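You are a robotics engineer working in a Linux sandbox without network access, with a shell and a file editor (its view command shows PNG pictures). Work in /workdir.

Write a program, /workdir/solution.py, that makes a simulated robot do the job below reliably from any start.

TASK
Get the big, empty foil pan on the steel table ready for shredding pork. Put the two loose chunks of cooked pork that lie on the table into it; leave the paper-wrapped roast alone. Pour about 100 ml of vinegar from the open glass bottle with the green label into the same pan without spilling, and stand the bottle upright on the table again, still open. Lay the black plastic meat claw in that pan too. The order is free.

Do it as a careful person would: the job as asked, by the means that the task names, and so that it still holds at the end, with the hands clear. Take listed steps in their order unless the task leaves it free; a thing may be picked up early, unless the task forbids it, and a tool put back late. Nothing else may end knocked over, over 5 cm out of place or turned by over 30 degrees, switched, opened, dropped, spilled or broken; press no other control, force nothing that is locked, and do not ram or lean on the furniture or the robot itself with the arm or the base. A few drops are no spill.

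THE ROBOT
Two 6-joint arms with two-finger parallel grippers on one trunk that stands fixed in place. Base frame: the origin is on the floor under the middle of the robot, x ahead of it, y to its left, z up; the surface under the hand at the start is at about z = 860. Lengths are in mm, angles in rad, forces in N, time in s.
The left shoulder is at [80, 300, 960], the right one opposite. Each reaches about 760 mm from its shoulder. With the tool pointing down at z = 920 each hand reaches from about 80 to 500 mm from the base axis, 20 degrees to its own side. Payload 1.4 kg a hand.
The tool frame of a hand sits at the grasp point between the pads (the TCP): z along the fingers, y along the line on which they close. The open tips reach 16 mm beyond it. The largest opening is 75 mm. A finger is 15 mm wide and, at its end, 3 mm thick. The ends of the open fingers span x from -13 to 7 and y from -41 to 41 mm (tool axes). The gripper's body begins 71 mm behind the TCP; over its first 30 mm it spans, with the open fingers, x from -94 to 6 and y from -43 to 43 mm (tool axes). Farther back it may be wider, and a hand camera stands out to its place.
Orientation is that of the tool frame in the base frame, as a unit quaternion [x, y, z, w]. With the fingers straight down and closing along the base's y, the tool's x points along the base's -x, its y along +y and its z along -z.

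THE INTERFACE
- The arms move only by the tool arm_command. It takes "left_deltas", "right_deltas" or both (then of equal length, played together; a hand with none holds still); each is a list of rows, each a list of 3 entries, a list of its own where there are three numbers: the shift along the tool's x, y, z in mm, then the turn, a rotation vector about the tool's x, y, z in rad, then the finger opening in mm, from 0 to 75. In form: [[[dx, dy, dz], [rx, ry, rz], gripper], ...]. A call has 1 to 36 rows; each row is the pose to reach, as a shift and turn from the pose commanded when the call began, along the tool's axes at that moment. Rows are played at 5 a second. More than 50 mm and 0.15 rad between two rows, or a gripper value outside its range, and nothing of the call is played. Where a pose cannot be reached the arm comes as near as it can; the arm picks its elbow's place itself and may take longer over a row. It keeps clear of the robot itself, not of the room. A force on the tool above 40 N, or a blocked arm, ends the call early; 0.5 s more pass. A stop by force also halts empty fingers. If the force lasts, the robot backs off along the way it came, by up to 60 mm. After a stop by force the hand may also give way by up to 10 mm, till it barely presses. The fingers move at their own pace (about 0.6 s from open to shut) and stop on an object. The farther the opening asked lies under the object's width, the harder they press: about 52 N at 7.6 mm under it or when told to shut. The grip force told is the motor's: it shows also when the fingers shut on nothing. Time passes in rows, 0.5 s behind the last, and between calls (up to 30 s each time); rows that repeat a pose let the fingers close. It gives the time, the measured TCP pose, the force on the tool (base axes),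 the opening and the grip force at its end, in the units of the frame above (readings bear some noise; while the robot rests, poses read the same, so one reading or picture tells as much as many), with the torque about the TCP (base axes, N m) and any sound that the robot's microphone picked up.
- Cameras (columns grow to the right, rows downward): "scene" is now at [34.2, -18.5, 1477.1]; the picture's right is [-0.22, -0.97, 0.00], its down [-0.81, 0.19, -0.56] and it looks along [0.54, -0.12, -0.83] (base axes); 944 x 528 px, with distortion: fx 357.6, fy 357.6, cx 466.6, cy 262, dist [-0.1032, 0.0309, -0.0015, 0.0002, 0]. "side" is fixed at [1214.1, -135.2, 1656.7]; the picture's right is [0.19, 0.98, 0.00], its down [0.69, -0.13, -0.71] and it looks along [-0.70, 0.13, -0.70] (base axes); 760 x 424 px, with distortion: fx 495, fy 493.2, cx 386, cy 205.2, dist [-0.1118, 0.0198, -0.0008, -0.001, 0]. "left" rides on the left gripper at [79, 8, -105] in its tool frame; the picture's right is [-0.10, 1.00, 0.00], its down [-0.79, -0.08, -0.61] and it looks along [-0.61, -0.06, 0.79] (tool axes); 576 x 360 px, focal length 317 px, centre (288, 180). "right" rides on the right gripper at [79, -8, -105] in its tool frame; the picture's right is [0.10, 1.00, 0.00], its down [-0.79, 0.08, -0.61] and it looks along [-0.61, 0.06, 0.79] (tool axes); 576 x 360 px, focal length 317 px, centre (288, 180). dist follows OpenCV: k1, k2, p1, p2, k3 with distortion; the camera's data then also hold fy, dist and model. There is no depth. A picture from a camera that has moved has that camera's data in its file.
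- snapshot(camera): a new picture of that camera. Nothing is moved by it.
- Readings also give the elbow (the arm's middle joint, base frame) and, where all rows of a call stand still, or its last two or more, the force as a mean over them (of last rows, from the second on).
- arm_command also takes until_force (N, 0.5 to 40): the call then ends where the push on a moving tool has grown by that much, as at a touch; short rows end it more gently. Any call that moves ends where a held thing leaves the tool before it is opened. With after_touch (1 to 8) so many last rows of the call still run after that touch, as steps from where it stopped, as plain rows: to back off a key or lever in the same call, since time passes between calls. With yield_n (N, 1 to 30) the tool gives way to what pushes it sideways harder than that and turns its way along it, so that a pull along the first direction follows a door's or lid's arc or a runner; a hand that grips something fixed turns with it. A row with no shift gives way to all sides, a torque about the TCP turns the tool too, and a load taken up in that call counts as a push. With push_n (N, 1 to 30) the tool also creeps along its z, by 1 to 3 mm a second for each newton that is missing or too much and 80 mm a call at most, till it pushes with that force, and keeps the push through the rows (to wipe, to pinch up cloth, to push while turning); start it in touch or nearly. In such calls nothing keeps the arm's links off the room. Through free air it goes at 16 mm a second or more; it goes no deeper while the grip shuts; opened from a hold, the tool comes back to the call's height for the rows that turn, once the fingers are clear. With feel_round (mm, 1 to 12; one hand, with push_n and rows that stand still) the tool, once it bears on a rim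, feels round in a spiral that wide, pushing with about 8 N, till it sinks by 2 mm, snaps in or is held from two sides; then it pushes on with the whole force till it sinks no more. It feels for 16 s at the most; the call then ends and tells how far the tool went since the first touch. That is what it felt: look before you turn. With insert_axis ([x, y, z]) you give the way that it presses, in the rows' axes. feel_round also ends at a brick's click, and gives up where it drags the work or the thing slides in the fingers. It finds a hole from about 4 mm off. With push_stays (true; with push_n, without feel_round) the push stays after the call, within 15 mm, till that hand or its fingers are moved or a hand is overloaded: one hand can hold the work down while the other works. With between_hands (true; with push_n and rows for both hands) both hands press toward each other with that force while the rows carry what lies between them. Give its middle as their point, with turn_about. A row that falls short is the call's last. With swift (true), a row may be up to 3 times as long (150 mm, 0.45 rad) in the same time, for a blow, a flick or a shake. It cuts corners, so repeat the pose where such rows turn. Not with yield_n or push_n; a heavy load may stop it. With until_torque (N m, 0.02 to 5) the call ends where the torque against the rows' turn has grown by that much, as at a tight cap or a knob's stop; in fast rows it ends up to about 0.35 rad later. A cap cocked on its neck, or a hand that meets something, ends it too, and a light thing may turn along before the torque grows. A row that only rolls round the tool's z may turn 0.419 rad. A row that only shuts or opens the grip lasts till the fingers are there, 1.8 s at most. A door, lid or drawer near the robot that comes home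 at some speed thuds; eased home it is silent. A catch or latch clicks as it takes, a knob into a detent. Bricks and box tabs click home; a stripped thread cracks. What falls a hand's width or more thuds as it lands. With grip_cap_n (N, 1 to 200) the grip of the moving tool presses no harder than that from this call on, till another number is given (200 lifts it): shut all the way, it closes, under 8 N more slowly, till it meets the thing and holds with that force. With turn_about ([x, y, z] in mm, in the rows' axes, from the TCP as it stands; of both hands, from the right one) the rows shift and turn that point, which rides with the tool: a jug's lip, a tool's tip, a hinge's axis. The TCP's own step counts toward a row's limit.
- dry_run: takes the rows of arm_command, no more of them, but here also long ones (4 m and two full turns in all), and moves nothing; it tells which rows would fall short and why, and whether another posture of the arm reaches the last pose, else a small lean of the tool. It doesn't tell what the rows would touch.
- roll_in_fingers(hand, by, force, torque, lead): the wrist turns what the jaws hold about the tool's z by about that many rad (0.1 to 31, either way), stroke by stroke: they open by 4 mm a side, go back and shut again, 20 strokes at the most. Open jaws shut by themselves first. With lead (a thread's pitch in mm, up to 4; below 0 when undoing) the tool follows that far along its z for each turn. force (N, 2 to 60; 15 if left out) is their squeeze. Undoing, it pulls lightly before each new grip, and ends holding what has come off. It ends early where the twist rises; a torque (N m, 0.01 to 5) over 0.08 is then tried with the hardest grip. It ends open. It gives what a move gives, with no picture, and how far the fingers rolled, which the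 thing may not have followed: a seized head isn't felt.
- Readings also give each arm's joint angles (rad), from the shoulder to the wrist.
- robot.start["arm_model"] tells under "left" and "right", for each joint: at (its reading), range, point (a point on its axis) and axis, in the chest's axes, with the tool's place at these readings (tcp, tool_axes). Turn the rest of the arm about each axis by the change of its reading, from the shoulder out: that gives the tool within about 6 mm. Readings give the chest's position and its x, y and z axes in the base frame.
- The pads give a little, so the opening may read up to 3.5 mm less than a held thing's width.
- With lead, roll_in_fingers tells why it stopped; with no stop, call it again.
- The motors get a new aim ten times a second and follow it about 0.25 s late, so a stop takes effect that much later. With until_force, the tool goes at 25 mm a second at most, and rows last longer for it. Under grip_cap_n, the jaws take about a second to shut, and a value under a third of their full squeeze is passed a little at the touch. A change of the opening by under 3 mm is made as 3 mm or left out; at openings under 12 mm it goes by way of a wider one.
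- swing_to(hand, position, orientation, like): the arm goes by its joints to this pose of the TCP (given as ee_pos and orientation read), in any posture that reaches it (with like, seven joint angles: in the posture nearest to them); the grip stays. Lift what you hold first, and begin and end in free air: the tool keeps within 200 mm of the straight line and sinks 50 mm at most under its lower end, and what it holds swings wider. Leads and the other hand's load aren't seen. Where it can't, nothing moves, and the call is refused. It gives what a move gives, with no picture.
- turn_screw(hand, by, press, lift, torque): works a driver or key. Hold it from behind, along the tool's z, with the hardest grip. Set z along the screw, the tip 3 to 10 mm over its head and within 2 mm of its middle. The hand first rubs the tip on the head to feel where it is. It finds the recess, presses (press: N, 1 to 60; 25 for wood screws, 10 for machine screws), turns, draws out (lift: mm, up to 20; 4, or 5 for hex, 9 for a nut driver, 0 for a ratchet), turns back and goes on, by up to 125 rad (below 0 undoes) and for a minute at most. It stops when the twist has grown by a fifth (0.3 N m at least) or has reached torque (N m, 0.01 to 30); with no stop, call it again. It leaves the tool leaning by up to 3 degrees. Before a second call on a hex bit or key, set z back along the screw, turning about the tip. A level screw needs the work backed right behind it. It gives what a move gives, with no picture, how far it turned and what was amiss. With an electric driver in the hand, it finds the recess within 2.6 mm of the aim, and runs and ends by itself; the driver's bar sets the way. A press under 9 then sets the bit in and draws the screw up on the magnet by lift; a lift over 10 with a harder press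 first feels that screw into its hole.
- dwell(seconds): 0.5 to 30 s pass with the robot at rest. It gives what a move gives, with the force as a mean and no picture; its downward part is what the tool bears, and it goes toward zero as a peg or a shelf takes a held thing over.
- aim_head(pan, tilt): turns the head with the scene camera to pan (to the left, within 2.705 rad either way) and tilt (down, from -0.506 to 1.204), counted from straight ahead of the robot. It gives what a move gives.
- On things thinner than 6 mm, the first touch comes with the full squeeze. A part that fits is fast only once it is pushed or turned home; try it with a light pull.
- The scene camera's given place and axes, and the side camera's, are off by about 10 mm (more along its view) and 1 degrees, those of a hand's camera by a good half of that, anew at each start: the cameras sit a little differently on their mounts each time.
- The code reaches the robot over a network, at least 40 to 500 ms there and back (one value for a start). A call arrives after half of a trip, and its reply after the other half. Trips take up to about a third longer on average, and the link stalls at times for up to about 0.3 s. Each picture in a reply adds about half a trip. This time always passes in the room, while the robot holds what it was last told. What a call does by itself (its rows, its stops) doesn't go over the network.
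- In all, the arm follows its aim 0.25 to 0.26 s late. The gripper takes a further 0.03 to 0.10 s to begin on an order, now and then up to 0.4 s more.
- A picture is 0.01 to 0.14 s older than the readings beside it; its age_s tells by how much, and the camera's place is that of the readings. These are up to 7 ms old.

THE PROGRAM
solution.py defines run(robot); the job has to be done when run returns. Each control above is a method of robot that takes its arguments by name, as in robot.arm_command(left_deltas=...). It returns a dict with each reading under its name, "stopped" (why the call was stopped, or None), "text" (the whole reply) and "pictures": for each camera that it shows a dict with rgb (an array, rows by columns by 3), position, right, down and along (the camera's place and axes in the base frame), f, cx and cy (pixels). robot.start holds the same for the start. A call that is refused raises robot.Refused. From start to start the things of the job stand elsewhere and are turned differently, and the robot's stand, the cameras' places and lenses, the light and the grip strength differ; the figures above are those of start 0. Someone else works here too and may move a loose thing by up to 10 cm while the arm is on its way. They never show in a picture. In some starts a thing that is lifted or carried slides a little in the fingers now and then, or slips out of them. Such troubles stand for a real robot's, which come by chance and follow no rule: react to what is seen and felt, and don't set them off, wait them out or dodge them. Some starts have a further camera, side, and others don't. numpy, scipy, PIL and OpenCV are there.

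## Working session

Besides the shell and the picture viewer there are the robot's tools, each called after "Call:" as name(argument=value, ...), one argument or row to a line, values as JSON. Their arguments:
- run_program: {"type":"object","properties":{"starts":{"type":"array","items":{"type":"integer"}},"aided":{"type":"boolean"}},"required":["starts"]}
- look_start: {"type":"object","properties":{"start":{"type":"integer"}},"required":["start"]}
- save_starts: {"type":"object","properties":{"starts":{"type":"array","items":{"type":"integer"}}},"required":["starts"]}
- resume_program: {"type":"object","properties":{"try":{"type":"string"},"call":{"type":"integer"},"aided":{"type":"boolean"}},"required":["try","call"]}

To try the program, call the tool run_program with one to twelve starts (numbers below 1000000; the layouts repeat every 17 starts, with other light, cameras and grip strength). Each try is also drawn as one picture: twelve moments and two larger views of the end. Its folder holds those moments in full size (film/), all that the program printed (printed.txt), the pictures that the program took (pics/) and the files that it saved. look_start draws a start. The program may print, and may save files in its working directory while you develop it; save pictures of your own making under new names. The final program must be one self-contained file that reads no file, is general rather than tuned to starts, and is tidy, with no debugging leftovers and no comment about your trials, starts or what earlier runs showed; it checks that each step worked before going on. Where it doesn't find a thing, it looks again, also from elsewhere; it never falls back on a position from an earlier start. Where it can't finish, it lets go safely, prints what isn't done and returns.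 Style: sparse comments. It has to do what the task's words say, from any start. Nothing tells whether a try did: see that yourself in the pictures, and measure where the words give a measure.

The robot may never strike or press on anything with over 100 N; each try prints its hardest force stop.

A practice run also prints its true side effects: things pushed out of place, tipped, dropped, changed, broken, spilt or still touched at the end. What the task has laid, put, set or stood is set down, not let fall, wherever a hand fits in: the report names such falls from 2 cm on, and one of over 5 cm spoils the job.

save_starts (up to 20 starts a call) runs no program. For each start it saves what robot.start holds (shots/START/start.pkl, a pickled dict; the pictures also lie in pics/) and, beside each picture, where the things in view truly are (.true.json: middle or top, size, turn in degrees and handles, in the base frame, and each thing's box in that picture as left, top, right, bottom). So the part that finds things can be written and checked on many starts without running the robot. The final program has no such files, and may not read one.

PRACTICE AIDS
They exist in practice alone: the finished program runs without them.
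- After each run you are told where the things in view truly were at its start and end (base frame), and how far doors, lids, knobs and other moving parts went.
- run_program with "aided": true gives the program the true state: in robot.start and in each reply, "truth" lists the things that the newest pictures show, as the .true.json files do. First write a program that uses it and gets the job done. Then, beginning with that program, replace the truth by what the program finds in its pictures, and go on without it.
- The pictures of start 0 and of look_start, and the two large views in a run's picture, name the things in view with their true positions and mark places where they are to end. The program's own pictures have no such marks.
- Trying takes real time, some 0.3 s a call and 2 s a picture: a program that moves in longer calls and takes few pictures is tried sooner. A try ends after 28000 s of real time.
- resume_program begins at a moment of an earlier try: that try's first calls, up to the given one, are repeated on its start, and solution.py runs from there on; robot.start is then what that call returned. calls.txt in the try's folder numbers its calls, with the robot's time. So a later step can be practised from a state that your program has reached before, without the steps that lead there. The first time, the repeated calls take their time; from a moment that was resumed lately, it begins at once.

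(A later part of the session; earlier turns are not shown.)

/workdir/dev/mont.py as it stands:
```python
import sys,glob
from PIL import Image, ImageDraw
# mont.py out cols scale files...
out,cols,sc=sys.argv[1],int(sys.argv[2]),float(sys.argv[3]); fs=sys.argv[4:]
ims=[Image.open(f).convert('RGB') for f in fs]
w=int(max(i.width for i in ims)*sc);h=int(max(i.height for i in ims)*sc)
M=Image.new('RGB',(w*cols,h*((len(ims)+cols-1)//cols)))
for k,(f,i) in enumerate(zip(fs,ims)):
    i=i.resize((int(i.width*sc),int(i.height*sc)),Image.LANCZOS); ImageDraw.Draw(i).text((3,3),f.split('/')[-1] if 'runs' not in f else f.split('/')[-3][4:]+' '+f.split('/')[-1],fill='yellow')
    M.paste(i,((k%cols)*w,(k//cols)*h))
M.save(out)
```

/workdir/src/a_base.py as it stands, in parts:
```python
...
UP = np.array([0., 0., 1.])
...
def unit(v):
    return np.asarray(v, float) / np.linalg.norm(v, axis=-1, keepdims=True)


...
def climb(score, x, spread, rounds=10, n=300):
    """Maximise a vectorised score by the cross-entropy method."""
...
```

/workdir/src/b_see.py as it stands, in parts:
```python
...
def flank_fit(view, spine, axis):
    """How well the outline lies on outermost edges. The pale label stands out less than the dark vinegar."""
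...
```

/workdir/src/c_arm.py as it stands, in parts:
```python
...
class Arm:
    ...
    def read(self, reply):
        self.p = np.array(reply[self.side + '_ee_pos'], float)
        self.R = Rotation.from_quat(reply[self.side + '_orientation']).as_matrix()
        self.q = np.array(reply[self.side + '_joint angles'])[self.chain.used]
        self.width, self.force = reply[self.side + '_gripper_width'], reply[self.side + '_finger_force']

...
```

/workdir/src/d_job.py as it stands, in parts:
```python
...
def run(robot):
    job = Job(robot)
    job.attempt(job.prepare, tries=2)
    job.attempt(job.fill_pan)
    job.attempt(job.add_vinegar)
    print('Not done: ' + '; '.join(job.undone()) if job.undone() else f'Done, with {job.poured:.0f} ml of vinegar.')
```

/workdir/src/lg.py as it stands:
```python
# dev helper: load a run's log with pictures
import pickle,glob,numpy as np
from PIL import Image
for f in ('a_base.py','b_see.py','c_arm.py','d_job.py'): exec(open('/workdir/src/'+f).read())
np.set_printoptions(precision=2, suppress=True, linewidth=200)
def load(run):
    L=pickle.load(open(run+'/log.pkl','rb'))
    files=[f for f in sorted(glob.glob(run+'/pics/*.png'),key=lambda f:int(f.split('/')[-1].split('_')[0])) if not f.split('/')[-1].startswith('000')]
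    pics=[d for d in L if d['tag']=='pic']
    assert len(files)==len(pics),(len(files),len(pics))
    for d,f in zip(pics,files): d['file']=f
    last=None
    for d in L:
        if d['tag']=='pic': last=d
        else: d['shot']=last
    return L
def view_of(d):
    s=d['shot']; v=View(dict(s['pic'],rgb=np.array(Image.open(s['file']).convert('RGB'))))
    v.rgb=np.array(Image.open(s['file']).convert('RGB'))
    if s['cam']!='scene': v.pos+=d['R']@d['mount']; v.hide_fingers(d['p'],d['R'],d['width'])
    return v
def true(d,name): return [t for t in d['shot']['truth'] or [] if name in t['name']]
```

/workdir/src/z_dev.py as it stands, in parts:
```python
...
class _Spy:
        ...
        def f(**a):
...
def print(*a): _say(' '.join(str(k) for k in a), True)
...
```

View /tmp/m.png

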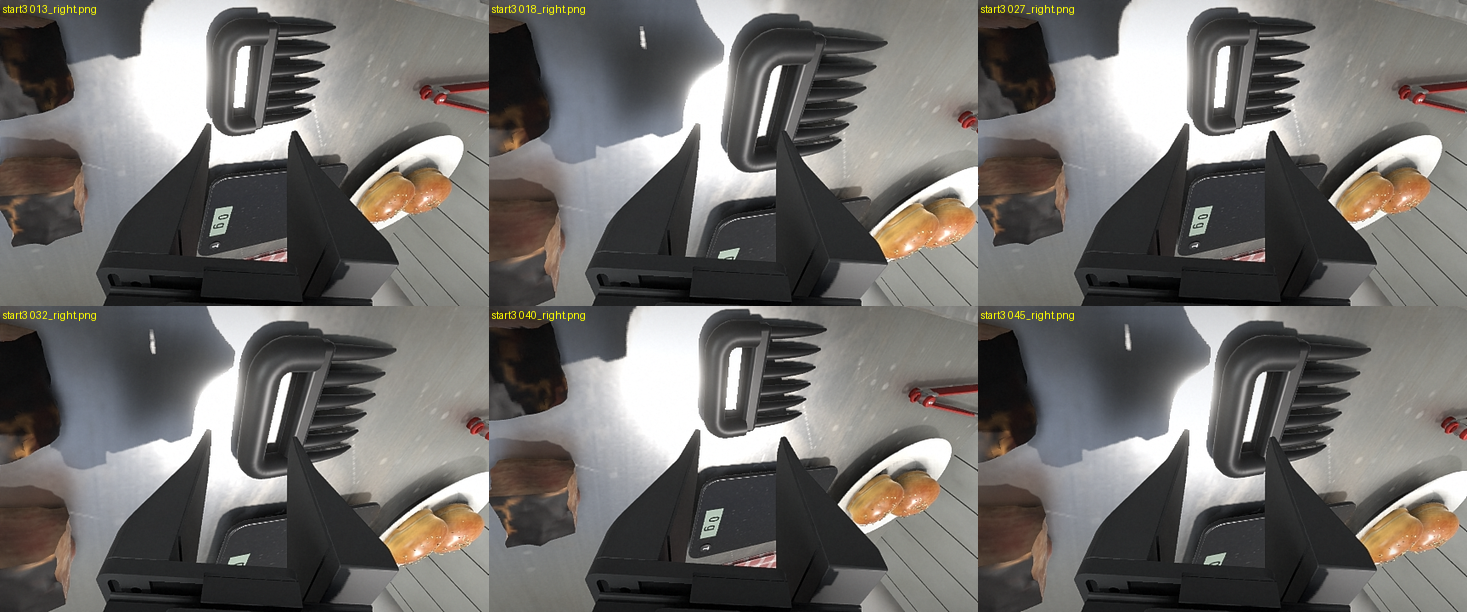

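```bash
cd /workdir/src; grep -E 'gauge|sip|tilted' ../runs/018_start9/notes.txt | awk '/^#3[0-9][0-9]/' | cut -c1-150; python - <<'EOF'
exec(open('lg.py').read())
import subprocess
L=load('../runs/018_start9')
for d in L:
    if d['tag'] in('tilted','sip','bottle shut'):
        t=true(d,'condiment')
        if t: t=t[0]; print(d['tag'],d['n'],round(d['a'][0],1) if d['a'] else '',t['tilt'],((np.array(t['centre'])-d['p'])@d['R']).round())
fs=[d['shot']['file'] for d in L if d['tag'] in('full','sip') and d['n'] in (139,159,235,317,332,337,357,367,372)]
subprocess.run(['python','../dev/mont.py','/tmp/m.png','3','0.8']+fs)
EOF
```

```text
#309 t489 gauge [ 0.25 -7.05  0.01  0.  ] 0.486 14.750 0.154
#309 t489 gauge [ 0.25 -7.05  0.01  0.  ] 0.486 -28.500 0.450
#311 t492 gauge [ 0.42 -7.17  0.    0.01] 0.487 14.750 0.145
#311 t492 gauge [ 0.42 -7.17  0.    0.01] 0.487 -28.500 0.386
#313 t496 gauge [ 0.09 -6.88  0.01  0.  ] 0.513 15.000 0.174
#313 t496 gauge [ 0.09 -6.88  0.01  0.  ] 0.513 -28.000 0.378
#317 t504 gauge [-0.22 -4.15  0.02  0.  ] 0.451 15.250 0.228
#317 t504 gauge [-0.22 -4.15  0.02  0.  ] 0.451 -29.750 0.478
#320 t513 tilted 86.143 | p[ 595.8   20.3 1041.9] e[-0.7 -1.   6.9] r[ 0.5 -2.5 -0.1] w63.4 f54 load0.586
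#322 t518 gauge [-1.   -2.02  0.01 -0.01] 0.444 14.750 0.229
#322 t518 gauge [-1.   -2.02  0.01 -0.01] 0.444 -31.000 0.504
#322 t518 sip 86.143 2.250 57.000 | p[ 601.3   21.6 1071.1] e[ 4.8  0.3 -8.9] r[0.2 0.6 0.3] w63.4 f55 load0.584
#325 t527 tilted 87.959 | p[ 597.4   18.9 1045.6] e[ 0.9 -2.4 10.6] r[ 0.3 -2.8 -0.2] w63.4 f54 load0.584
#327 t532 gauge [-0.57 -2.94  0.   -0.01] 0.485 14.000 0.229
#327 t532 gauge [-0.57 -2.94  0.   -0.01] 0.485 -31.250 0.489
#327 t532 sip 87.959 -1.500 55.500 | p[ 600.4   21.3 1070.8] e[ 3.9 -0.  -9.2] r[ 0.1  0.5 -0. ] w63.4 f54 load0.585
#330 t541 tilted 90.144 | p[ 596.9   20.  1042.7] e[ 0.4 -1.3  7.7] r[ 0.4 -2.8 -0. ] w63.4 f54 load0.585
#332 t547 gauge [-0.77 -1.33  0.01 -0.  ] 0.454 15.250 0.204
#332 t547 gauge [-0.77 -1.33  0.01 -0.  ] 0.454 -31.000 0.510
#332 t547 sip 90.144 3.000 58.500 | p[ 600.3   22.7 1072.2] e[ 3.8  1.4 -7.8] r[-0.   0.6  0.2] w63.4 f54 load0.582
#335 t556 tilted 91.865 | p[ 596.7   19.2 1043. ] e[ 0.2 -2.1  8. ] r[ 0.4 -2.6 -0.1] w63.4 f54 load0.582
#337 t561 gauge [ 0.85 -8.02 -0.04  0.01] 0.448 6.750 0.208
#337 t561 gauge [ 0.85 -8.02 -0.04  0.01] 0.448 -35.500 0.397
#337 t561 sip 91.865 -12.000 46.500 | p[ 601.    23.2 1071.3] e[ 4.5  1.9 -8.7] r[0.  1.  0.2] w63.4 f54 load0.594
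#340 t570 tilted 94.358 | p[ 596.4   19.5 1043.8] e[-0.1 -1.8  8.8] r[ 0.4 -3.2 -0. ] w63.4 f54 load0.594
#342 t576 gauge [-0.28  0.17  0.01 -0.01] 0.428 6.250 0.164
#342 t576 gauge [-0.28  0.17  0.01 -0.01] 0.428 -39.250 0.470
#342 t576 sip 94.358 9.750 56.250 | p[ 600.    22.4 1071.6] e[ 3.5  1.1 -8.4] r[0.  0.5 0.2] w63.4 f54 load0.584
#345 t585 tilted 95.931 | p[ 596.4   19.8 1039.7] e[-0.1 -1.5  4.7] r[ 0.6 -2.3  0. ] w63.4 f54 load0.584
#347 t591 gauge [-0.68  1.18  0.01 -0.01] 0.413 6.750 0.163
#347 t591 gauge [-0.68  1.18  0.01 -0.01] 0.413 -39.000 0.485
#347 t591 sip 95.931 0.750 57.000 | p[ 599.5   22.5 1071.6] e[ 3.   1.2 -8.4] r[-0.   0.9  0.4] w63.4 f55 load0.583
#350 t600 tilted 97.873 | p[ 596.9   19.2 1040.1] e[ 0.4 -2.1  5.1] r[ 0.5 -2.5  0. ] w63.4 f55 load0.583
#352 t606 gauge [-0.78  0.32 -0.   -0.02] 0.326 2.500 0.061
#352 t606 gauge [-0.78  0.32 -0.   -0.02] 0.326 -43.250 0.463
#352 t606 sip 97.873 0.000 57.000 | p[ 599.2   21.5 1070.3] e[ 2.7  0.2 -9.7] r[0.3 1.2 0.1] w63.4 f54 load0.583
#355 t615 tilted 100.006 | p[ 598.1   19.7 1045. ] e[ 1.6 -1.6 10. ] r[ 0.3 -2.9 -0. ] w63.4 f55 load0.583
#357 t621 gauge [-0.31  3.51  0.   -0.02] 0.284 1.500 0.054
#357 t621 gauge [-0.31  3.51  0.   -0.02] 0.284 -48.000 0.360
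#357 t621 sip 100.006 11.250 68.250 | p[ 600.4   22.3 1073.2] e[ 3.9  1.  -6.8] r[0.1 0.7 0.3] w63.4 f55 load0.572
#360 t630 tilted 101.118 | p[ 597.7   20.4 1044.9] e[ 1.2 -0.9  9.9] r[ 0.6 -2.8  0.2] w63.4 f55 load0.572
#362 t636 gauge [-0.52  3.25 -0.01 -0.02] 0.305 1.500 0.048
#362 t636 gauge [-0.52  3.25 -0.01 -0.02] 0.305 -48.750 0.333
#362 t636 sip 101.118 2.250 70.500 | p[ 599.    22.8 1068.8] e[  2.5   1.5 -11.2] r[0.4 1.2 0.3] w63.4 f55 load0.570
#365 t645 tilted 102.448 | p[ 597.4   19.3 1038.6] e[ 0.9 -2.   3.6] r[ 0.4 -2.1  0.2] w63.4 f55 load0.570
#367 t651 gauge [-0.48  3.46 -0.01 -0.01] 0.296 1.250 0.056
#367 t651 gauge [-0.48  3.46 -0.01 -0.01] 0.296 -56.750 0.268
#367 t651 sip 102.448 23.250 93.750 | p[ 601.4   22.  1075. ] e[ 4.9  0.7 -5. ] r[-0.   0.4  0.2] w63.4 f55 load0.547
#370 t660 tilted 102.274 | p[ 597.8   20.  1043.6] e[ 1.3 -1.3  8.6] r[ 0.6 -2.6  0. ] w63.4 f55 load0.547
#372 t666 gauge [-0.62  3.08 -0.01 -0.02] 0.311 1.500 0.048
#372 t666 gauge [-0.62  3.08 -0.01 -0.02] 0.311 -57.000 0.256
#372 t666 sip 102.274 1.500 95.250 | p[ 599.9   21.7 1072. ] e[ 3.4  0.4 -8. ] r[0.  0.9 0.1] w63.4 f55 load0.545
#374 t672 gauge [ 0.27 -0.13 -0.03 -0.02] 0.318 -1.500 0.106
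#374 t672 gauge [ 0.27 -0.13 -0.03 -0.02] 0.318 -56.250 0.302
bottle shut 130  0 [-5.  0. -3.]
tilted 142 84.2 76 [3. 5. 1.]
sip 144 84.2 4 [ 9.  1. -1.]
tilted 147 87.2 79 [2. 5. 1.]
sip 149 87.2 4 [ 9.  1. -1.]
tilted 152 90.2 82 [3. 5. 2.]
sip 154 90.2 4 [ 8.  1. -1.]
tilted 157 93.2 85 [2. 5. 1.]
sip 159 93.2 5 [14.  2.  0.]
bottle shut 201  0 [-13.   0.  -4.]
tilted 213 84.0 78 [-13.   4.  -1.]
sip 215 84.0 2 [-8.  2. -3.]
tilted 218 87.0 80 [-8.  5.  1.]
sip 220 87.0 3 [-2.  1. -1.]
tilted 223 90.0 83 [-8.  5.  1.]
sip 225 90.0 3 [-2.  1. -1.]
tilted 228 93.0 86 [-8.  5.  1.]
sip 230 93.0 3 [-2.  1. -2.]
tilted 233 96.0 89 [-3.  4.  3.]
sip 235 96.0 8 [3. 1. 4.]
bottle shut 272  0 [-8.  1. -3.]
bottle shut 308  0 [-9.  0. -5.]
tilted 320 86.1 78 [-4.  4. -2.]
sip 322 86.1 1 [ 2.  1. -4.]
tilted 325 88.0 80 [-4.  4. -1.]
sip 327 88.0 1 [ 2.  1. -3.]
tilted 330 90.1 82 [-4.  5. -2.]
sip 332 90.1 1 [ 2.  1. -4.]
tilted 335 91.9 84 [-4.  5. -1.]
sip 337 91.9 3 [ 4.  1. -2.]
tilted 340 94.4 85 [3. 4. 3.]
sip 342 94.4 3 [10.  1.  0.]
tilted 345 95.9 87 [4. 5. 2.]
sip 347 95.9 3 [10.  1.  0.]
tilted 350 97.9 87 [9. 5. 2.]
sip 352 97.9 7 [15.  1.  1.]
tilted 355 100.0 89 [8. 4. 3.]
sip 357 100.0 12 [14.  1.  2.]
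tilted 360 101.1 88 [7. 5. 5.]
sip 362 101.1 11 [14.  1.  3.]
tilted 365 102.4 90 [7. 4. 5.]
sip 367 102.4 12 [14.  1.  2.]
tilted 370 102.3 90 [7. 5. 5.]
sip 372 102.3 12 [14.  1.  3.]
```

View /tmp/m.png

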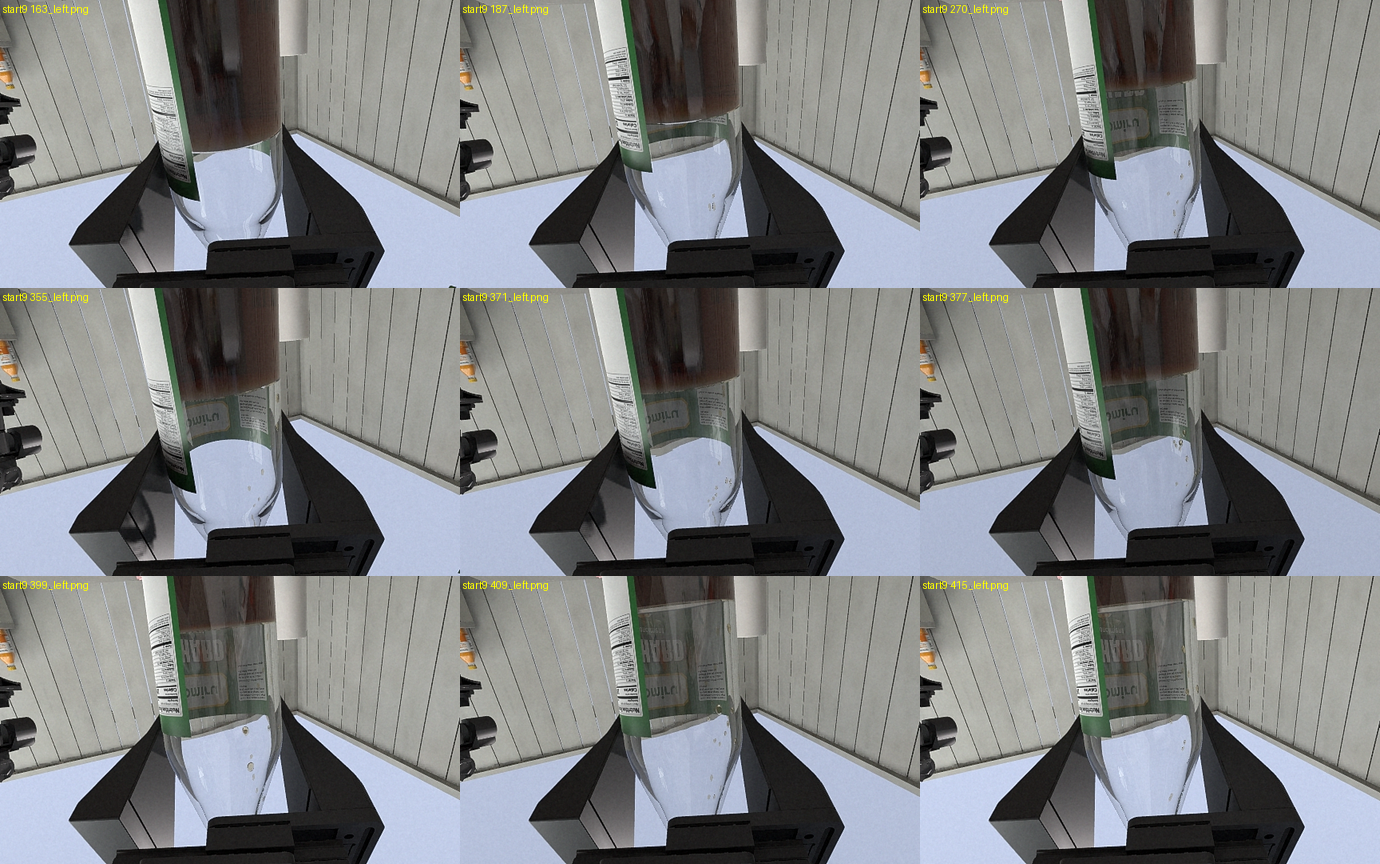

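```bash
cd /workdir/src; cat > t21.py <<'EOF'
exec(open('lg.py').read())
import sys
for r in sorted(glob.glob('../runs/01[458]_*')):
    L=load(r); s=''
    for d in L:
        if d['tag']=='full': s+='%s full %.0f:'%(r[8:],d['a'][0])
        if d['tag']=='tilted': t=true(d,'condiment'); tl=t[0]['tilt'] if t else -1
        if d['tag']=='sip': s+=' %.1f(%d)>%.0f'%(d['a'][0],tl,d['a'][2])
    print(s[:260])
EOF
python t21.py
cat > t22.py <<'EOF'
exec(open('lg.py').read())
import sys
def fit(view,p,R,depth,pr,starts):
    across = R[:, 1]; up = unit(UP - across * across[2]); ahead = np.cross(across, up)
    heights = np.linspace(-57, -5, 30)[:, None]
    def pose(X):
        return (p + X[:, :1] * across + X[:, 1:2] * ahead)[:, None], (up + X[:, 2:3] * across + X[:, 3:] * ahead)[:, None]
    def score(X):
        centre, axis = pose(X)
        return flank_fit(view, centre + heights * axis, axis) - np.sum(((X - [0, depth, 0, 0]) / [4, 45, .15, pr]) ** 2, 1)
    return max((climb(score, [0, depth + k, 0, t], [1, 3, .015, .03]) for k,t in starts), key=lambda f: f[1])
for r in sys.argv[1:]:
    L=load(r); rows=[]
    for d in [d for d in L if d['tag'] in('bottle shut','full','sip')]:
        if d['tag']=='bottle shut': dep=0
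        v=view_of(d); X,f=fit(v,d['p'],d['R'],dep,1.,[(k,t) for k in (-10,-4,3) for t in (-.12,0,.08)]); dep=X[1]
        t=true(d,'condiment'); across=d['R'][:,1]; up=unit(UP-across*across[2]); ahead=np.cross(across,up)
        c=np.array(t[0]['centre'])-d['p'] if t else np.full(3,np.nan)
        rows.append([f*100,dep,dep+X[3]*(c@up)-c@ahead,np.degrees(X[3]),t[0]['tilt'] if t else np.nan])
    print(r)
    for n,k in zip(('fit','depth','-true','pitch','tilt'),np.array(rows).T): print('  %6s'%n,' '.join('%4.0f'%x for x in k))
EOF
python t22.py ../runs/018_start9 ../runs/015_start0 ../runs/014_start12 >/tmp/a1 & python t22.py ../runs/018_start{0,1,2,3,12} ../runs/014_start{5,7}; wait; cat /tmp/a1
```

```text
014_start12 full 342: 82.5(76)>-2 85.5(79)>-2 88.5(82)>-1 91.5(84)>20 94.1(86)>48 95.7(88)>88 95.6(87)>90
014_start5 full 316: 83.4(79)>0 86.4(83)>1 89.4(85)>3 92.4(89)>62 93.3(89)>93 93.1(89)>100
014_start7 full 334: 82.8(79)>1 85.8(81)>1 88.8(85)>13 91.7(87)>59 92.8(88)>92 92.6(88)>103
014_start9 full 294: 84.2(77)>-3 87.2(79)>-4 90.2(82)>-2 93.2(85)>-3 96.2(88)>37 98.1(90)>89 97.9(90)>102
015_start0 full 297: 84.1(78)>0 87.1(81)>0 90.1(84)>-2 93.1(87)>32 95.2(89)>72 95.8(90)>93 95.7(89)>94 96.2(89)>91 97.0(89)>92 97.5(89)>95
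015_start12 full 344: 82.4(76)>1 85.4(80)>2 88.4(82)>1 91.4(85)>30 93.6(86)>56 95.0(87)>83 95.2(88)>102
015_start13 full 299: 84.0(77)>0 87.0(80)>1 90.0(83)>1 93.0(86)>14 95.9(89)>70 96.5(89)>94
015_start9 full 298: 84.1(78)>2 87.1(80)>2 90.1(84)>2 93.1(86)>22 95.6(89)>62 96.6(90)>92 96.5(90)>104
018_start0 full 301: 84.0(79)>3 87.0(82)>3 90.0(84)>4 93.0(87)>32 95.1(89)>74 95.6(90)>98
018_start1 full 316: 83.4(77)>0 86.4(79)>1 89.4(81)>0 92.4(85)>9 95.4(86)>29 97.7(88)>71 98.4(88)>76 99.4(89)>100
018_start12 full 346: 82.3(77)>2 85.3(80)>2 88.3(83)>2 91.3(85)>36 93.3(88)>82 93.5(88)>103
018_start2 full 340: 82.6(77)>-1 85.6(79)>0 88.6(82)>-1 91.6(85)>22 94.1(88)>82 94.2(88)>107
018_start3 full 353: 82.1(77)>2 85.1(79)>1 88.1(83)>1 91.1(86)>50 92.5(87)>88 92.5(87)>96
018_start9 full 295: 84.2(76)>-8 87.2(79)>-8 90.2(82)>-8 93.2(85)>-8018_start9 full 295: 84.0(78)>-6 87.0(80)>-6 90.0(83)>-8 93.0(86)>7 96.0(89)>44018_start9 full 295: 86.1(78)>57 88.0(80)>56 90.1(82)>58 91.9(84)>46 94.4(85)>56 95.9(87)>57 97.9(87)>57 100.0(89
../runs/018_start0
     fit   57   46   46   49   45   46   44   44
   depth    3    0    2    2    2   -2   -0   -0
   -true   -2   -5   -4   -1   -3   -6   -5   -4
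   pitch   -5   -2   -4   -2   -2    0   -5   -4
    tilt    0    0    2    1    2    1    1    1
../runs/018_start1
     fit   53   50   47   50   53   54   52   46   47   47
   depth   -3   -2   -6   -6   -6   -6   -7   -7  -14  -15
   -true   -6   -2   -3   -3   -2    0   -0   -1   -4   -3
   pitch   -5   -3   -5   -5   -4   -7   -7   -9   -4   -4
    tilt    0    2    3    3    3    2    2    3    2    1
../runs/018_start2
     fit   56   58   53   50   60   58   45   43
   depth   -0    0   -1    1   -0    1    1    1
   -true   -2    2    2    3    2    3    3    4
   pitch   -3   -1   -2    0   -1   -0    0    1
    tilt    0    2    3    3    3    3    2    2
../runs/018_start3
     fit   63   53   50   51   49   49   50   49
   depth    3    4    5    4    5    4    5    5
   -true    6    6    7    6    6    5    6    6
   pitch   -2   -0    1    1    0    0    1    1
    tilt    0    2    3    3    3    2    2    2
../runs/018_start12
     fit   58   62   61   60   60   58   57   58
   depth   -1   -5   -5   -5   -4   -3   -5   -5
   -true    3    7    7    8    8    9    7    8
   pitch   -3    0    2    1    1    4    0    1
    tilt    0    1    2    2    2    2    2    2
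../runs/014_start5
     fit   63   67   67   67   67   63   58   57
   depth   -5   -6   -6   -6   -5   -6   -5   -7
   -true   20   14   14   14   14   15   15   11
   pitch    3    1    2    2    2    2    2   -0
    tilt    0    0    2    2    2    1    1    2
../runs/014_start7
     fit   57   48   48   48   49   49   45   45
   depth   -6   -9   -9   -6   -6   -6   -7   -7
   -true   18   10    9   12   13   12   12   13
   pitch    2    3   -0    2    2    2    4    4
    tilt    0    0    2    2    2    2    1    2
../runs/018_start9
     fit   54   43   54   48   55   48   50   47   59   60   57   57   43   38   49   50   45   48   45   45   44   42   35   41   40   41   39
   depth   -0   -7   -7   -7   -7   -7   -1   -2   -5   -5   -6   -5   -2   -4   -7   -6   -8   -3   -2   -8   -1    0   -1   -1   -1   -1    0
   -true    1   -3   -4   -4   -4   -4   -1   -2   -4   -5   -6   -4   -5   -2   -4   -3   -4    0    2   -5    2    3    3    3    2    3    3
   pitch   -4    4   -0   -1   -1   -0   -6   -7    2   -1    1    0   -0    5    1   -4    3   -2   -1    0   -2   -2   -4  -10   -8   -9   -7
    tilt    0    1    4    4    4    5    0    1    2    3    3    3    8    0    0    2    1    1    1    3    3    3    7   12   11   12   12
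../runs/015_start0
     fit   62   56   58   57   57   57   49   47   46   34   35   42
   depth   -1   -1   -1   -2   -1   -2   -3   -3   -3   -0   -1   -0
   -true   -2   -1   -1   -2   -2   -1   -3   -3   -4   -2   -3   -2
   pitch   -4   -4   -3   -3   -2   -4   -5   -1   -3   -5   -5   -4
    tilt    0    1    1    1    2    1    1    1    3    7    7    7
../runs/014_start12
     fit   55   47   47   67   70   70   64   66   68   57   61
   depth   -9   -7   -8   -9   -9  -10  -10  -14  -13  -20  -23
   -true    4    4    5    8    7    8    8    9    9    7    8
   pitch   -2    1    2    1    1    0    1   -1   -1   -1    2
    tilt    0    0    0    1    2    1    1    2    1    0    3
```

```bash
cd /workdir/src && wc -l *.py && cat build.sh && cat a_base.py b_see.py
```

```text
   76 a_base.py
  297 b_see.py
  201 c_arm.py
  460 d_job.py
   22 lg.py
   14 t1.py
   19 t10.py
   11 t11.py
   16 t12.py
   15 t13.py
   20 t14.py
   31 t15.py
   17 t16.py
   32 t17.py
   30 t18.py
   19 t19.py
   15 t2.py
   27 t20.py
    9 t21.py
   21 t22.py
   29 t3.py
   10 t4.py
   12 t5.py
   10 t6.py
    8 t7.py
   22 t8.py
   13 t9.py
   30 test_hand.py
   15 test_head.py
    8 tr.py
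   20 x1.py
    4 x2.py
    9 x3.py
   40 x4.py
   46 z_dev.py
 1628 total
#!/bin/bash
# build.sh dev [pics 0/1] [extra.py] | build.sh final
cd /workdir/src
if [ "$1" = final ]; then cat a_base.py b_see.py c_arm.py d_job.py | grep -v '^ *note(' > ../solution.py
else (cat a_base.py b_see.py c_arm.py d_job.py $3 z_dev.py; echo "_PICS = ${2:-1}") > ../solution.py; fi
python -m py_compile ../solution.py
"""Put the pork chunks and the meat claw into the foil pan, and pour 100 ml of vinegar into it."""
from collections import namedtuple
from contextlib import suppress

import cv2
import numpy as np
from scipy.spatial.transform import Rotation

TABLE = 860.
PAN_HALF, PAN_HEIGHT, PAN_SLOPE = np.array([265., 165.]), 80., 45.
PORK_HALF, PORK_HEIGHT = 28., 52.
CLAW_BAR = 12.
BOTTLE_RADIUS, BOTTLE_HEIGHT, BOTTLE_RING, LABEL_TOP = 33., 233., 219., 125.
UP = np.array([0., 0., 1.])

Thing = namedtuple('Thing', 'kind at yaw score')


def unit(v):
    return np.asarray(v, float) / np.linalg.norm(v, axis=-1, keepdims=True)


def rot(v):
    return Rotation.from_rotvec(np.asarray(v, float)).as_matrix()


def rotvec(R):
    return Rotation.from_matrix(R).as_rotvec()


def spin(degrees):
    return rot(np.multiply.outer(np.radians(degrees), UP))


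def bearing(v):
    return np.degrees(np.arctan2(v[..., 1], v[..., 0]))


def wrap(angle, period=360.):
    return (angle + period / 2) % period - period / 2


def tool(heading, lean, roll=0.):
    """Fingers leaning from straight down toward a heading, then rolled about themselves (degrees)."""
    return spin(heading) @ rot(np.multiply.outer(np.radians(lean), [0, -1, 0])) @ np.diag([-1., 1, -1]) @ spin(roll)


def combinations(*choices):
    return [k.ravel() for k in np.meshgrid(*choices)]


def path(corners, n):
    c = np.array(corners, float)
    d = np.r_[0, np.cumsum(np.linalg.norm(np.diff(c, axis=0), axis=1))]
    return np.stack([np.interp(np.linspace(0, d[-1], n), d, k) for k in c.T], -1)


def box(x, y, half_x, half_y, corner=0.):
    """Signed distance from a rounded rectangle."""
    dx, dy = np.abs(x) - half_x + corner, np.abs(y) - half_y + corner
    return np.hypot(np.maximum(dx, 0), np.maximum(dy, 0)) + np.minimum(np.maximum(dx, dy), 0) - corner


def climb(score, x, spread, rounds=10, n=300):
    """Maximise a vectorised score by the cross-entropy method."""
    rng = np.random.default_rng(0)
    best = x = np.array(x, float)
    spread = np.array(spread, float)
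    for _ in range(rounds):
        X = x + spread * rng.standard_normal((n, len(x)))
        X[0] = best
        s = score(X)
        elite = X[np.argsort(-s)[:n // 10]]
        best, x, spread = elite[0], elite.mean(0), .3 * spread + .7 * elite.std(0)
    return best, s.max()


# ---------------------------------------------------------------- seeing

# Outline of an open finger as the hand camera sees it (tool frame).
FINGER = np.array([[-60, 37.5, -58], [-38, 37.5, -25], [-10.7, 37.5, 16], [3.5, 37.5, 16], [3.5, 40, 16],
                   [2, 44, -2], [4, 50, -25], [8, 59, -48], [8, 70, -66]])


def blur(img, sigma):
    return cv2.GaussianBlur(img, (0, 0), sigma)


def ramp(x, low, high):
    return np.clip((x - low) / (high - low), 0, 1)


def sample(img, uv):
    grid = np.ascontiguousarray(uv.reshape(-1, uv.shape[-2], 2), np.float32)
    out = cv2.remap(img, grid, None, cv2.INTER_LINEAR, borderMode=cv2.BORDER_REPLICATE)
    return out.reshape(uv.shape[:-1] + img.shape[2:])


class View:
    """A picture with its camera and its colour cues."""

    def __init__(self, picture):
        self.pos = np.array(picture['position'], float)
        self.axes = np.array([picture['right'], picture['down'], picture['along']], float)
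        self.focal = np.array([picture['f'], picture.get('fy', picture['f'])])
        self.centre = np.array([picture['cx'], picture['cy']])
        self.dist = np.array(picture.get('dist', np.zeros(5)), float)
        rgb = blur(np.asarray(picture['rgb'], np.float32), .6) + 8
        plain = rgb[(rgb.min(2) > 60) & (rgb.max(2) < 245)]
        if len(plain):
            rgb /= np.median(plain / plain.mean(1, keepdims=True), 0)
            rgb *= 140 / np.median(plain)
        self.log = np.log(rgb)
        r, g, b = np.moveaxis(self.log, 2, 0)
        self.grey = (r + g + b) / 3
        self.green = ramp(np.minimum(g - r, 2 * (g - b)), .08, .3)
        self.brown = ramp(r - b, .1, .22) * ramp(g - b, .01, .05) * ramp(r - g, .03, .08)
        self.free = np.ones(r.shape, np.float32)
        self.free[[0, -1]] = self.free[:, [0, -1]] = 0

    def pixels(self, points):
        c = (np.asarray(points, float) - self.pos) @ self.axes.T
        x, y = np.moveaxis(c[..., :2] / np.maximum(c[..., 2:], 1), -1, 0)
        r = np.minimum(x * x + y * y, 4)
        k1, k2, p1, p2, k3 = self.dist
        return np.stack([x * k + 2 * p1 * x * y + p2 * (r + 2 * x * x),
                         y * k + 2 * p2 * x * y + p1 * (r + 2 * y * y)], -1) * self.focal + self.centre

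    def hide_fingers(self, p, R, opening):
        hidden = np.zeros(self.free.shape, np.uint8)
        bases = []
        for sign in (1, -1):
            uv = self.pixels(p + (FINGER + [0, opening / 2 - 37.5, 0]) * [1, sign, 1] @ R.T)
            cv2.fillPoly(hidden, [np.r_[uv, [uv[-1] + [0, 300], uv[0] + [0, 300]]].astype(np.int32)], 1)
            bases.append(uv[-2, 1])
        hidden[int(max(bases)):] = 1
        self.free[cv2.dilate(hidden, np.ones((7, 7), np.uint8)) > 0] = 0


def camera_shift(view, grey, p, R):
    """Where a hand camera sits on its mount (tool frame), from the outline of the open fingers."""
    outline = path(FINGER[1:7], 50)

    def score(shift):
        total = 0
        for sign in (1, -1):
            uv = view.pixels(p + (outline * [1, sign, 1] - shift[:, None]) @ R.T)
            step = np.gradient(uv, axis=1)
            normal = sign * step[..., ::-1] * [1, -1] / np.linalg.norm(step, axis=-1, keepdims=True)
            for k in (1.5, 5):
                total += np.clip(sample(grey, uv + k * normal) - sample(grey, uv - k * normal), -.5, .5).mean(1)
        return total / 2

    shift, fit = climb(score, [0, 0, 0], [6, 6, 6], 12)
    return shift if fit > .6 else np.zeros(3)


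def crust_shape(x, y):
    return box(x, y, 21, 25, 6) < 0


def face_shape(x, y):
    return box(x, y, 26, 26, 4) < 0


def claw_shape(x, y):
    """The origin is in the middle of the handle bar, and the tines point along x."""
    loop = (np.abs(box(x - 50, y, 50, 49, 17)) < 11) & (x < 48)
    tines = (x > 50) & (np.abs(y) < 55) & (np.abs(y % 18.4 - 9.2) < np.minimum(6, (111 - x) / 5))
    return loop | tines | (box(x - 47, y, 7, 53) < 0)


class Chart:
    """A picture laid out on level planes over a patch of the table."""

    def __init__(self, view, centre, reach, margin, res):
        self.view, self.res, self.pad = view, res, int(margin / res)
        self.grid = np.stack(np.meshgrid(*[c + res * np.arange(-n, n + 1) for c, n in zip(
            centre, (np.ones(2) * reach / res).astype(int) + self.pad)], indexing='ij'), -1)
        self.spots = self.grid[self.pad:-self.pad, self.pad:-self.pad]
        self.local = np.stack(np.meshgrid(*[res * np.arange(-self.pad, self.pad + 1)] * 2, indexing='ij'), -1)

    def layer(self, img, height):
        uv = self.view.pixels(np.dstack([self.grid, np.full(self.grid.shape[:2], TABLE + height)]))
        return sample(img, uv), sample(self.view.free, uv)

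    def share(self, img, height, radius):
        """The mean of a cue over a disc round each spot."""
        values, free = self.layer(img, height)
        disc = (np.linalg.norm(self.local, axis=2) < radius).astype(np.float32)
        return cv2.matchTemplate(values * free, disc / disc.sum(), cv2.TM_CCORR)

    def match(self, img, height, shape, yaws, width, contrast):
        """How well a shape that is lower in img than its surroundings fits at each spot, and at which yaw."""
        values, free = self.layer(img, height)
        sigma = width / self.res
        around = blur(values * free, sigma) / (blur(free, sigma) + 1e-4)
        edges = np.tanh((around - values) / contrast) * free
        scores = []
        for yaw in yaws:
            mask = shape(*np.moveaxis(self.local @ spin(yaw)[:2, :2], 2, 0)).astype(np.float32)
            template = mask - blur(mask, sigma)
            scores.append(cv2.matchTemplate(edges, template / np.abs(template).sum(), cv2.TM_CCORR))
        return np.max(scores, 0), np.asarray(yaws, float)[np.argmax(scores, 0)]

    def peaks(self, kind, score, yaw, least, apart):
        found, score = [], score.copy()
        while score.max() > least and len(found) < 4:
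            i = np.unravel_index(score.argmax(), score.shape)
            found.append(Thing(kind, np.r_[self.spots[i], TABLE], yaw[i], float(score[i])))
            score[np.linalg.norm(self.spots - self.spots[i], axis=2) < apart] = -1
        return found


def find_pan(view, centre, reach, yaws=range(-90, 90, 4)):
    crinkle = np.log(blur(np.abs(view.grey - blur(view.grey, 1.5)), 2) + .004)
    calm = np.percentile(crinkle, 20)
    plain = cv2.dilate(np.maximum(ramp(view.grey, 4.7, 4.3), ramp(np.ptp(view.log, axis=2), .15, .3)),
                       np.ones((7, 7), np.uint8))
    foil = ramp(crinkle - calm, .2, .8) * (1 - plain)
    chart = Chart(view, centre, reach, 380, 5)
    values, free = chart.layer(foil, PAN_HEIGHT)
    scores = []
    for yaw in yaws:
        d = box(*np.moveaxis(chart.local @ spin(yaw)[:2, :2], 2, 0), *PAN_HALF + 5, 40)
        inside, outside = (d < 0) & (d > -70), (d > 0) & (d < 50)
        template = (inside / inside.sum() - outside / outside.sum()).astype(np.float32)
        scores.append(cv2.matchTemplate(values * free, template, cv2.TM_CCORR))
    found = chart.peaks('pan', np.max(scores, 0), np.asarray(yaws)[np.argmax(scores, 0)], .3, 300)
    return [fit_rim(view, pan) for pan in found[:1]]


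def fit_rim(view, pan):
    """Refine the pan's place on its bright rim, whose apparent size may be a little off."""
    t = np.linspace(-.8, .8, 25)
    edge = np.r_[np.c_[t, 0 * t + 1], np.c_[t, 0 * t - 1], np.c_[0 * t + 1, t], np.c_[0 * t - 1, t]]
    normal = np.trunc(edge)

    def score(X):
        def grey(out):
            flat = edge * PAN_HALF * (1 + X[:, None, 3:]) + out * normal
            points = np.pad(flat, ((0, 0), (0, 0), (0, 1))) @ spin(pan.yaw + X[:, 2]).mT
            return sample(view.grey, view.pixels(points + pan.at + PAN_HEIGHT * UP + X[:, None, :3] * [1, 1, 0]))
        rim = (grey(-3) + grey(-7)) / 2
        ridge = sum(np.clip(rim - grey(out), -.15, .25).mean(1) for out in (5, 12, -18))
        return ridge - 6 * np.sum(X[:, 3:] ** 2, 1)

    X = climb(score, np.zeros(5), [15, 10, 2, .04, .025], 12, 1200)[0]
    return pan._replace(at=pan.at + X[:3] * [1, 1, 0], yaw=pan.yaw + X[2])


def find_pork(view, centre, reach, res=2.5):
    """A chunk shows its dark crust over brown sides or, if it has rolled over, a bright cut face."""
    chart = Chart(view, centre, reach, 100, res)
    red, around = view.log[..., 0], chart.share(view.brown, 20, 100)
    crust, crust_yaw = chart.match(red + .4 * blur(view.brown, 2), PORK_HEIGHT - 3, crust_shape, range(-90, 90, 6), 10, .25)
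    crust *= ramp(chart.share(view.brown, 20, 32), .05, .25) * ramp(around, .4, .25)
    face, face_yaw = chart.match(-blur(view.brown, 1) * (.4 + ramp(red, 4.3, 5.3)), PORK_HEIGHT + 1, face_shape,
                                 range(-48, 48, 6), 10, .2)
    face = face * ramp(chart.share(view.brown, PORK_HEIGHT, 20), .7, .95) * ramp(around, .5, .3) - .09
    return chart.peaks('pork', np.maximum(crust, face), np.where(crust > face, crust_yaw, face_yaw), .2, 50)


def centre_pork(view, pork):
    """The point to grasp. A crust that slopes away looks short, so go by its near edge where that shows."""
    axes = spin(pork.yaw + 90 * np.round((bearing(pork.at - view.pos) - pork.yaw) / 90))
    x = np.arange(-42, 6, .5)
    grid = np.stack(np.meshgrid(x, np.arange(-18, 19, 3.), [PORK_HEIGHT - 3]), -1)[:, :, 0]
    red = blur(sample(view.log[..., 0], view.pixels(pork.at + grid @ axes.T)), 3).mean(0)
    shift = np.clip(x[np.diff(red).argmin()] + 20, -8, 7) if red.max() - red[-1] > .7 else -4
    return pork._replace(at=pork.at + shift * axes[:, 0])


def find_claw(view, centre, reach, res=3., yaws=range(-180, 180, 6)):
    chart = Chart(view, centre, reach, 140, res)
    return chart.peaks('claw', *chart.match(view.grey, CLAW_BAR + 2, claw_shape, yaws, 10, .2), .2, 100)


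def find_bottle(view, centre, reach):
    chart = Chart(view, centre, reach, 80, 3)
    label = np.min([chart.share(view.green, height, 30) for height in (35, 70, 105)], 0)
    ring = chart.share(view.green, BOTTLE_RING, 20)
    halo = chart.share(view.green, BOTTLE_RING, 75) * (75 / 20) ** 2 - ring
    score = ramp(label, 0, .25) * (.3 + ramp(ring, 0, .4)) * ramp(halo, .8, .3)
    return chart.peaks('bottle', score, 0 * score, .35, 100)


def flanks(view, spine, axis, radii):
    """Pixels at multiples of the bottle's outline round these points, by multiple, side and point."""
    width = np.cross(axis, spine - view.pos)
    width /= np.sqrt(np.maximum(np.sum(width ** 2, 2, keepdims=True) / BOTTLE_RADIUS ** 2 - 1, .1))
    return view.pixels(spine + np.multiply.outer(np.outer(radii, [1, -1]), width))


def flank_fit(view, spine, axis):
    """How well the outline lies on outermost edges. The pale label stands out less than the dark vinegar."""
    uv = flanks(view, spine, axis, (.96, .98, .992, 1.04, 1.02, 1.008, 1.07, 1.1, 1.14))
    inner, outer, beyond = np.split(sample(view.grey, uv), 3)
    free = sample(view.free, uv[6])

    def edge(step):
        return np.maximum(*[(np.tanh(step / contrast) * free).mean((0, 3)) for contrast in (.15, -.7)]).mean(0)

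    return edge(inner - outer) - .6 * edge(outer[1] - beyond)


def fit_bottle(view, guess, reach):
    """The bottle's foot and axis from its two sides and its label's upper edge, as a hand camera sees them."""
    ahead = unit((guess - view.pos) * [1, 1, 0])
    across = np.cross(UP, ahead)
    heights = np.linspace(35, 95, 12)[:, None]
    turns = np.linspace(0, 2 * np.pi, 48, endpoint=False)[:, None]
    hoop = BOTTLE_RADIUS * (np.sin(turns) * across + np.cos(turns) * ahead)
    usual = np.median(view.grey[view.free > 0])
    body = np.max([ramp(np.ptp(view.log, axis=2), .2, .35), ramp(usual - view.grey, .45, .8),
                   ramp(view.grey - usual, .15, .3)], 0)
    ring = blur(view.green, 2.5)

    def pose(X):
        axis = UP + X[:, 2:3] * across + X[:, 3:4] * ahead
        return (guess + X[:, :1] * across + X[:, 1:2] * ahead + 70 * (UP - axis) + X[:, 4:] * axis)[:, None], axis[:, None]

    def score(X):
        foot, axis = pose(X)
        spine = foot + (heights - X[:, None, 4:]) * axis
        inner, outer = np.split(flanks(view, spine, axis, (.92, .85, .7, .4, 1., 1.08, 1.25, 1.55)), 2)
        total = ((sample(body, inner) - sample(body, outer)) * sample(view.free, outer)).mean((0, 1, 3))
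        total += flank_fit(view, spine, axis)
        total += .5 * sample(ring, view.pixels(foot + BOTTLE_RING * axis + .42 * hoop)).mean(1)
        for band in (2, -2, 6, -6, 14, -14):
            edge = view.pixels(foot + (LABEL_TOP - band) * axis + hoop[13:36])
            total += np.sign(band) * sample(view.green, edge).mean(1) / 6
        return total - 2 * X[:, 3] ** 2 - np.sum((X[:, [1, 4]] / (45 + 2 * reach)) ** 2, 1)

    fits = [climb(score, [side, 0, 0, 0, 0], [12, 15, .06, .06, 15], 14) for side in np.arange(-reach, reach + 1, 20)]
    best, fit = max(fits, key=lambda f: f[1])
    foot, axis = pose(best[None])
    return foot[0, 0], unit(axis[0, 0]), fit


def gauge(view, p, R, depth, label):
    """On the upright bottle in the fingers: how far ahead of the TCP it is now, and how high over the TCP
    the label and the vinegar end (nan where unseen). The arguments tell what was seen last."""
    across = R[:, 1]
    up = unit(UP - across * across[2])
    ahead = np.cross(across, up)
    heights = np.linspace(-57, -5, 30)[:, None]

    def pose(X):
        return (p + X[:, :1] * across + X[:, 1:2] * ahead)[:, None], (up + X[:, 2:3] * across + X[:, 3:] * ahead)[:, None]

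    def score(X):
        centre, axis = pose(X)
        return flank_fit(view, centre + heights * axis, axis) - np.sum(((X - [0, depth, 0, 0]) / [4, 45, .15, .2]) ** 2, 1)

    best, fit = max((climb(score, [0, depth + k, 0, 0], [1, 3, .015, .02]) for k in (-12, -6, 0, 6)), key=lambda f: f[1])
    centre, axis = [k[0, 0] for k in pose(best[None])]
    rise, turns = np.arange(-75, 60, .25), np.radians(np.arange(-66, 67, 2))[:, None]
    wall = BOTTLE_RADIUS * (np.sin(turns) * across - np.cos(turns) * ahead)

    def upper_edge(cue, hoop, least, weight=1.):
        values = sample(cue, view.pixels(centre + rise[:, None, None] * axis + hoop)) - .5
        kernel = np.r_[np.linspace(0, 1, 24), 0, np.linspace(-1, 0, 24)][:, None] / 12
        step = ramp(cv2.filter2D(values, -1, kernel), .5, 1).mean(1)
        i = np.argmax(step * weight)
        note('gauge', best, fit, rise[i], step[i])
        return rise[i] if fit > .2 and step[i] > least else np.nan

    red = view.log[..., 0] - view.log[..., 1]
    green = np.maximum(view.green, ramp(-red, .08, .18) * ramp(view.grey, 3.9, 3.5))
    return (best[1], upper_edge(green, wall - np.outer(wall @ axis, axis), .03, 1 / (1 + ((rise - label) / 25) ** 2)),
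            upper_edge(ramp(red, .04, .12), wall - np.outer(wall @ UP, axis), .06))
```

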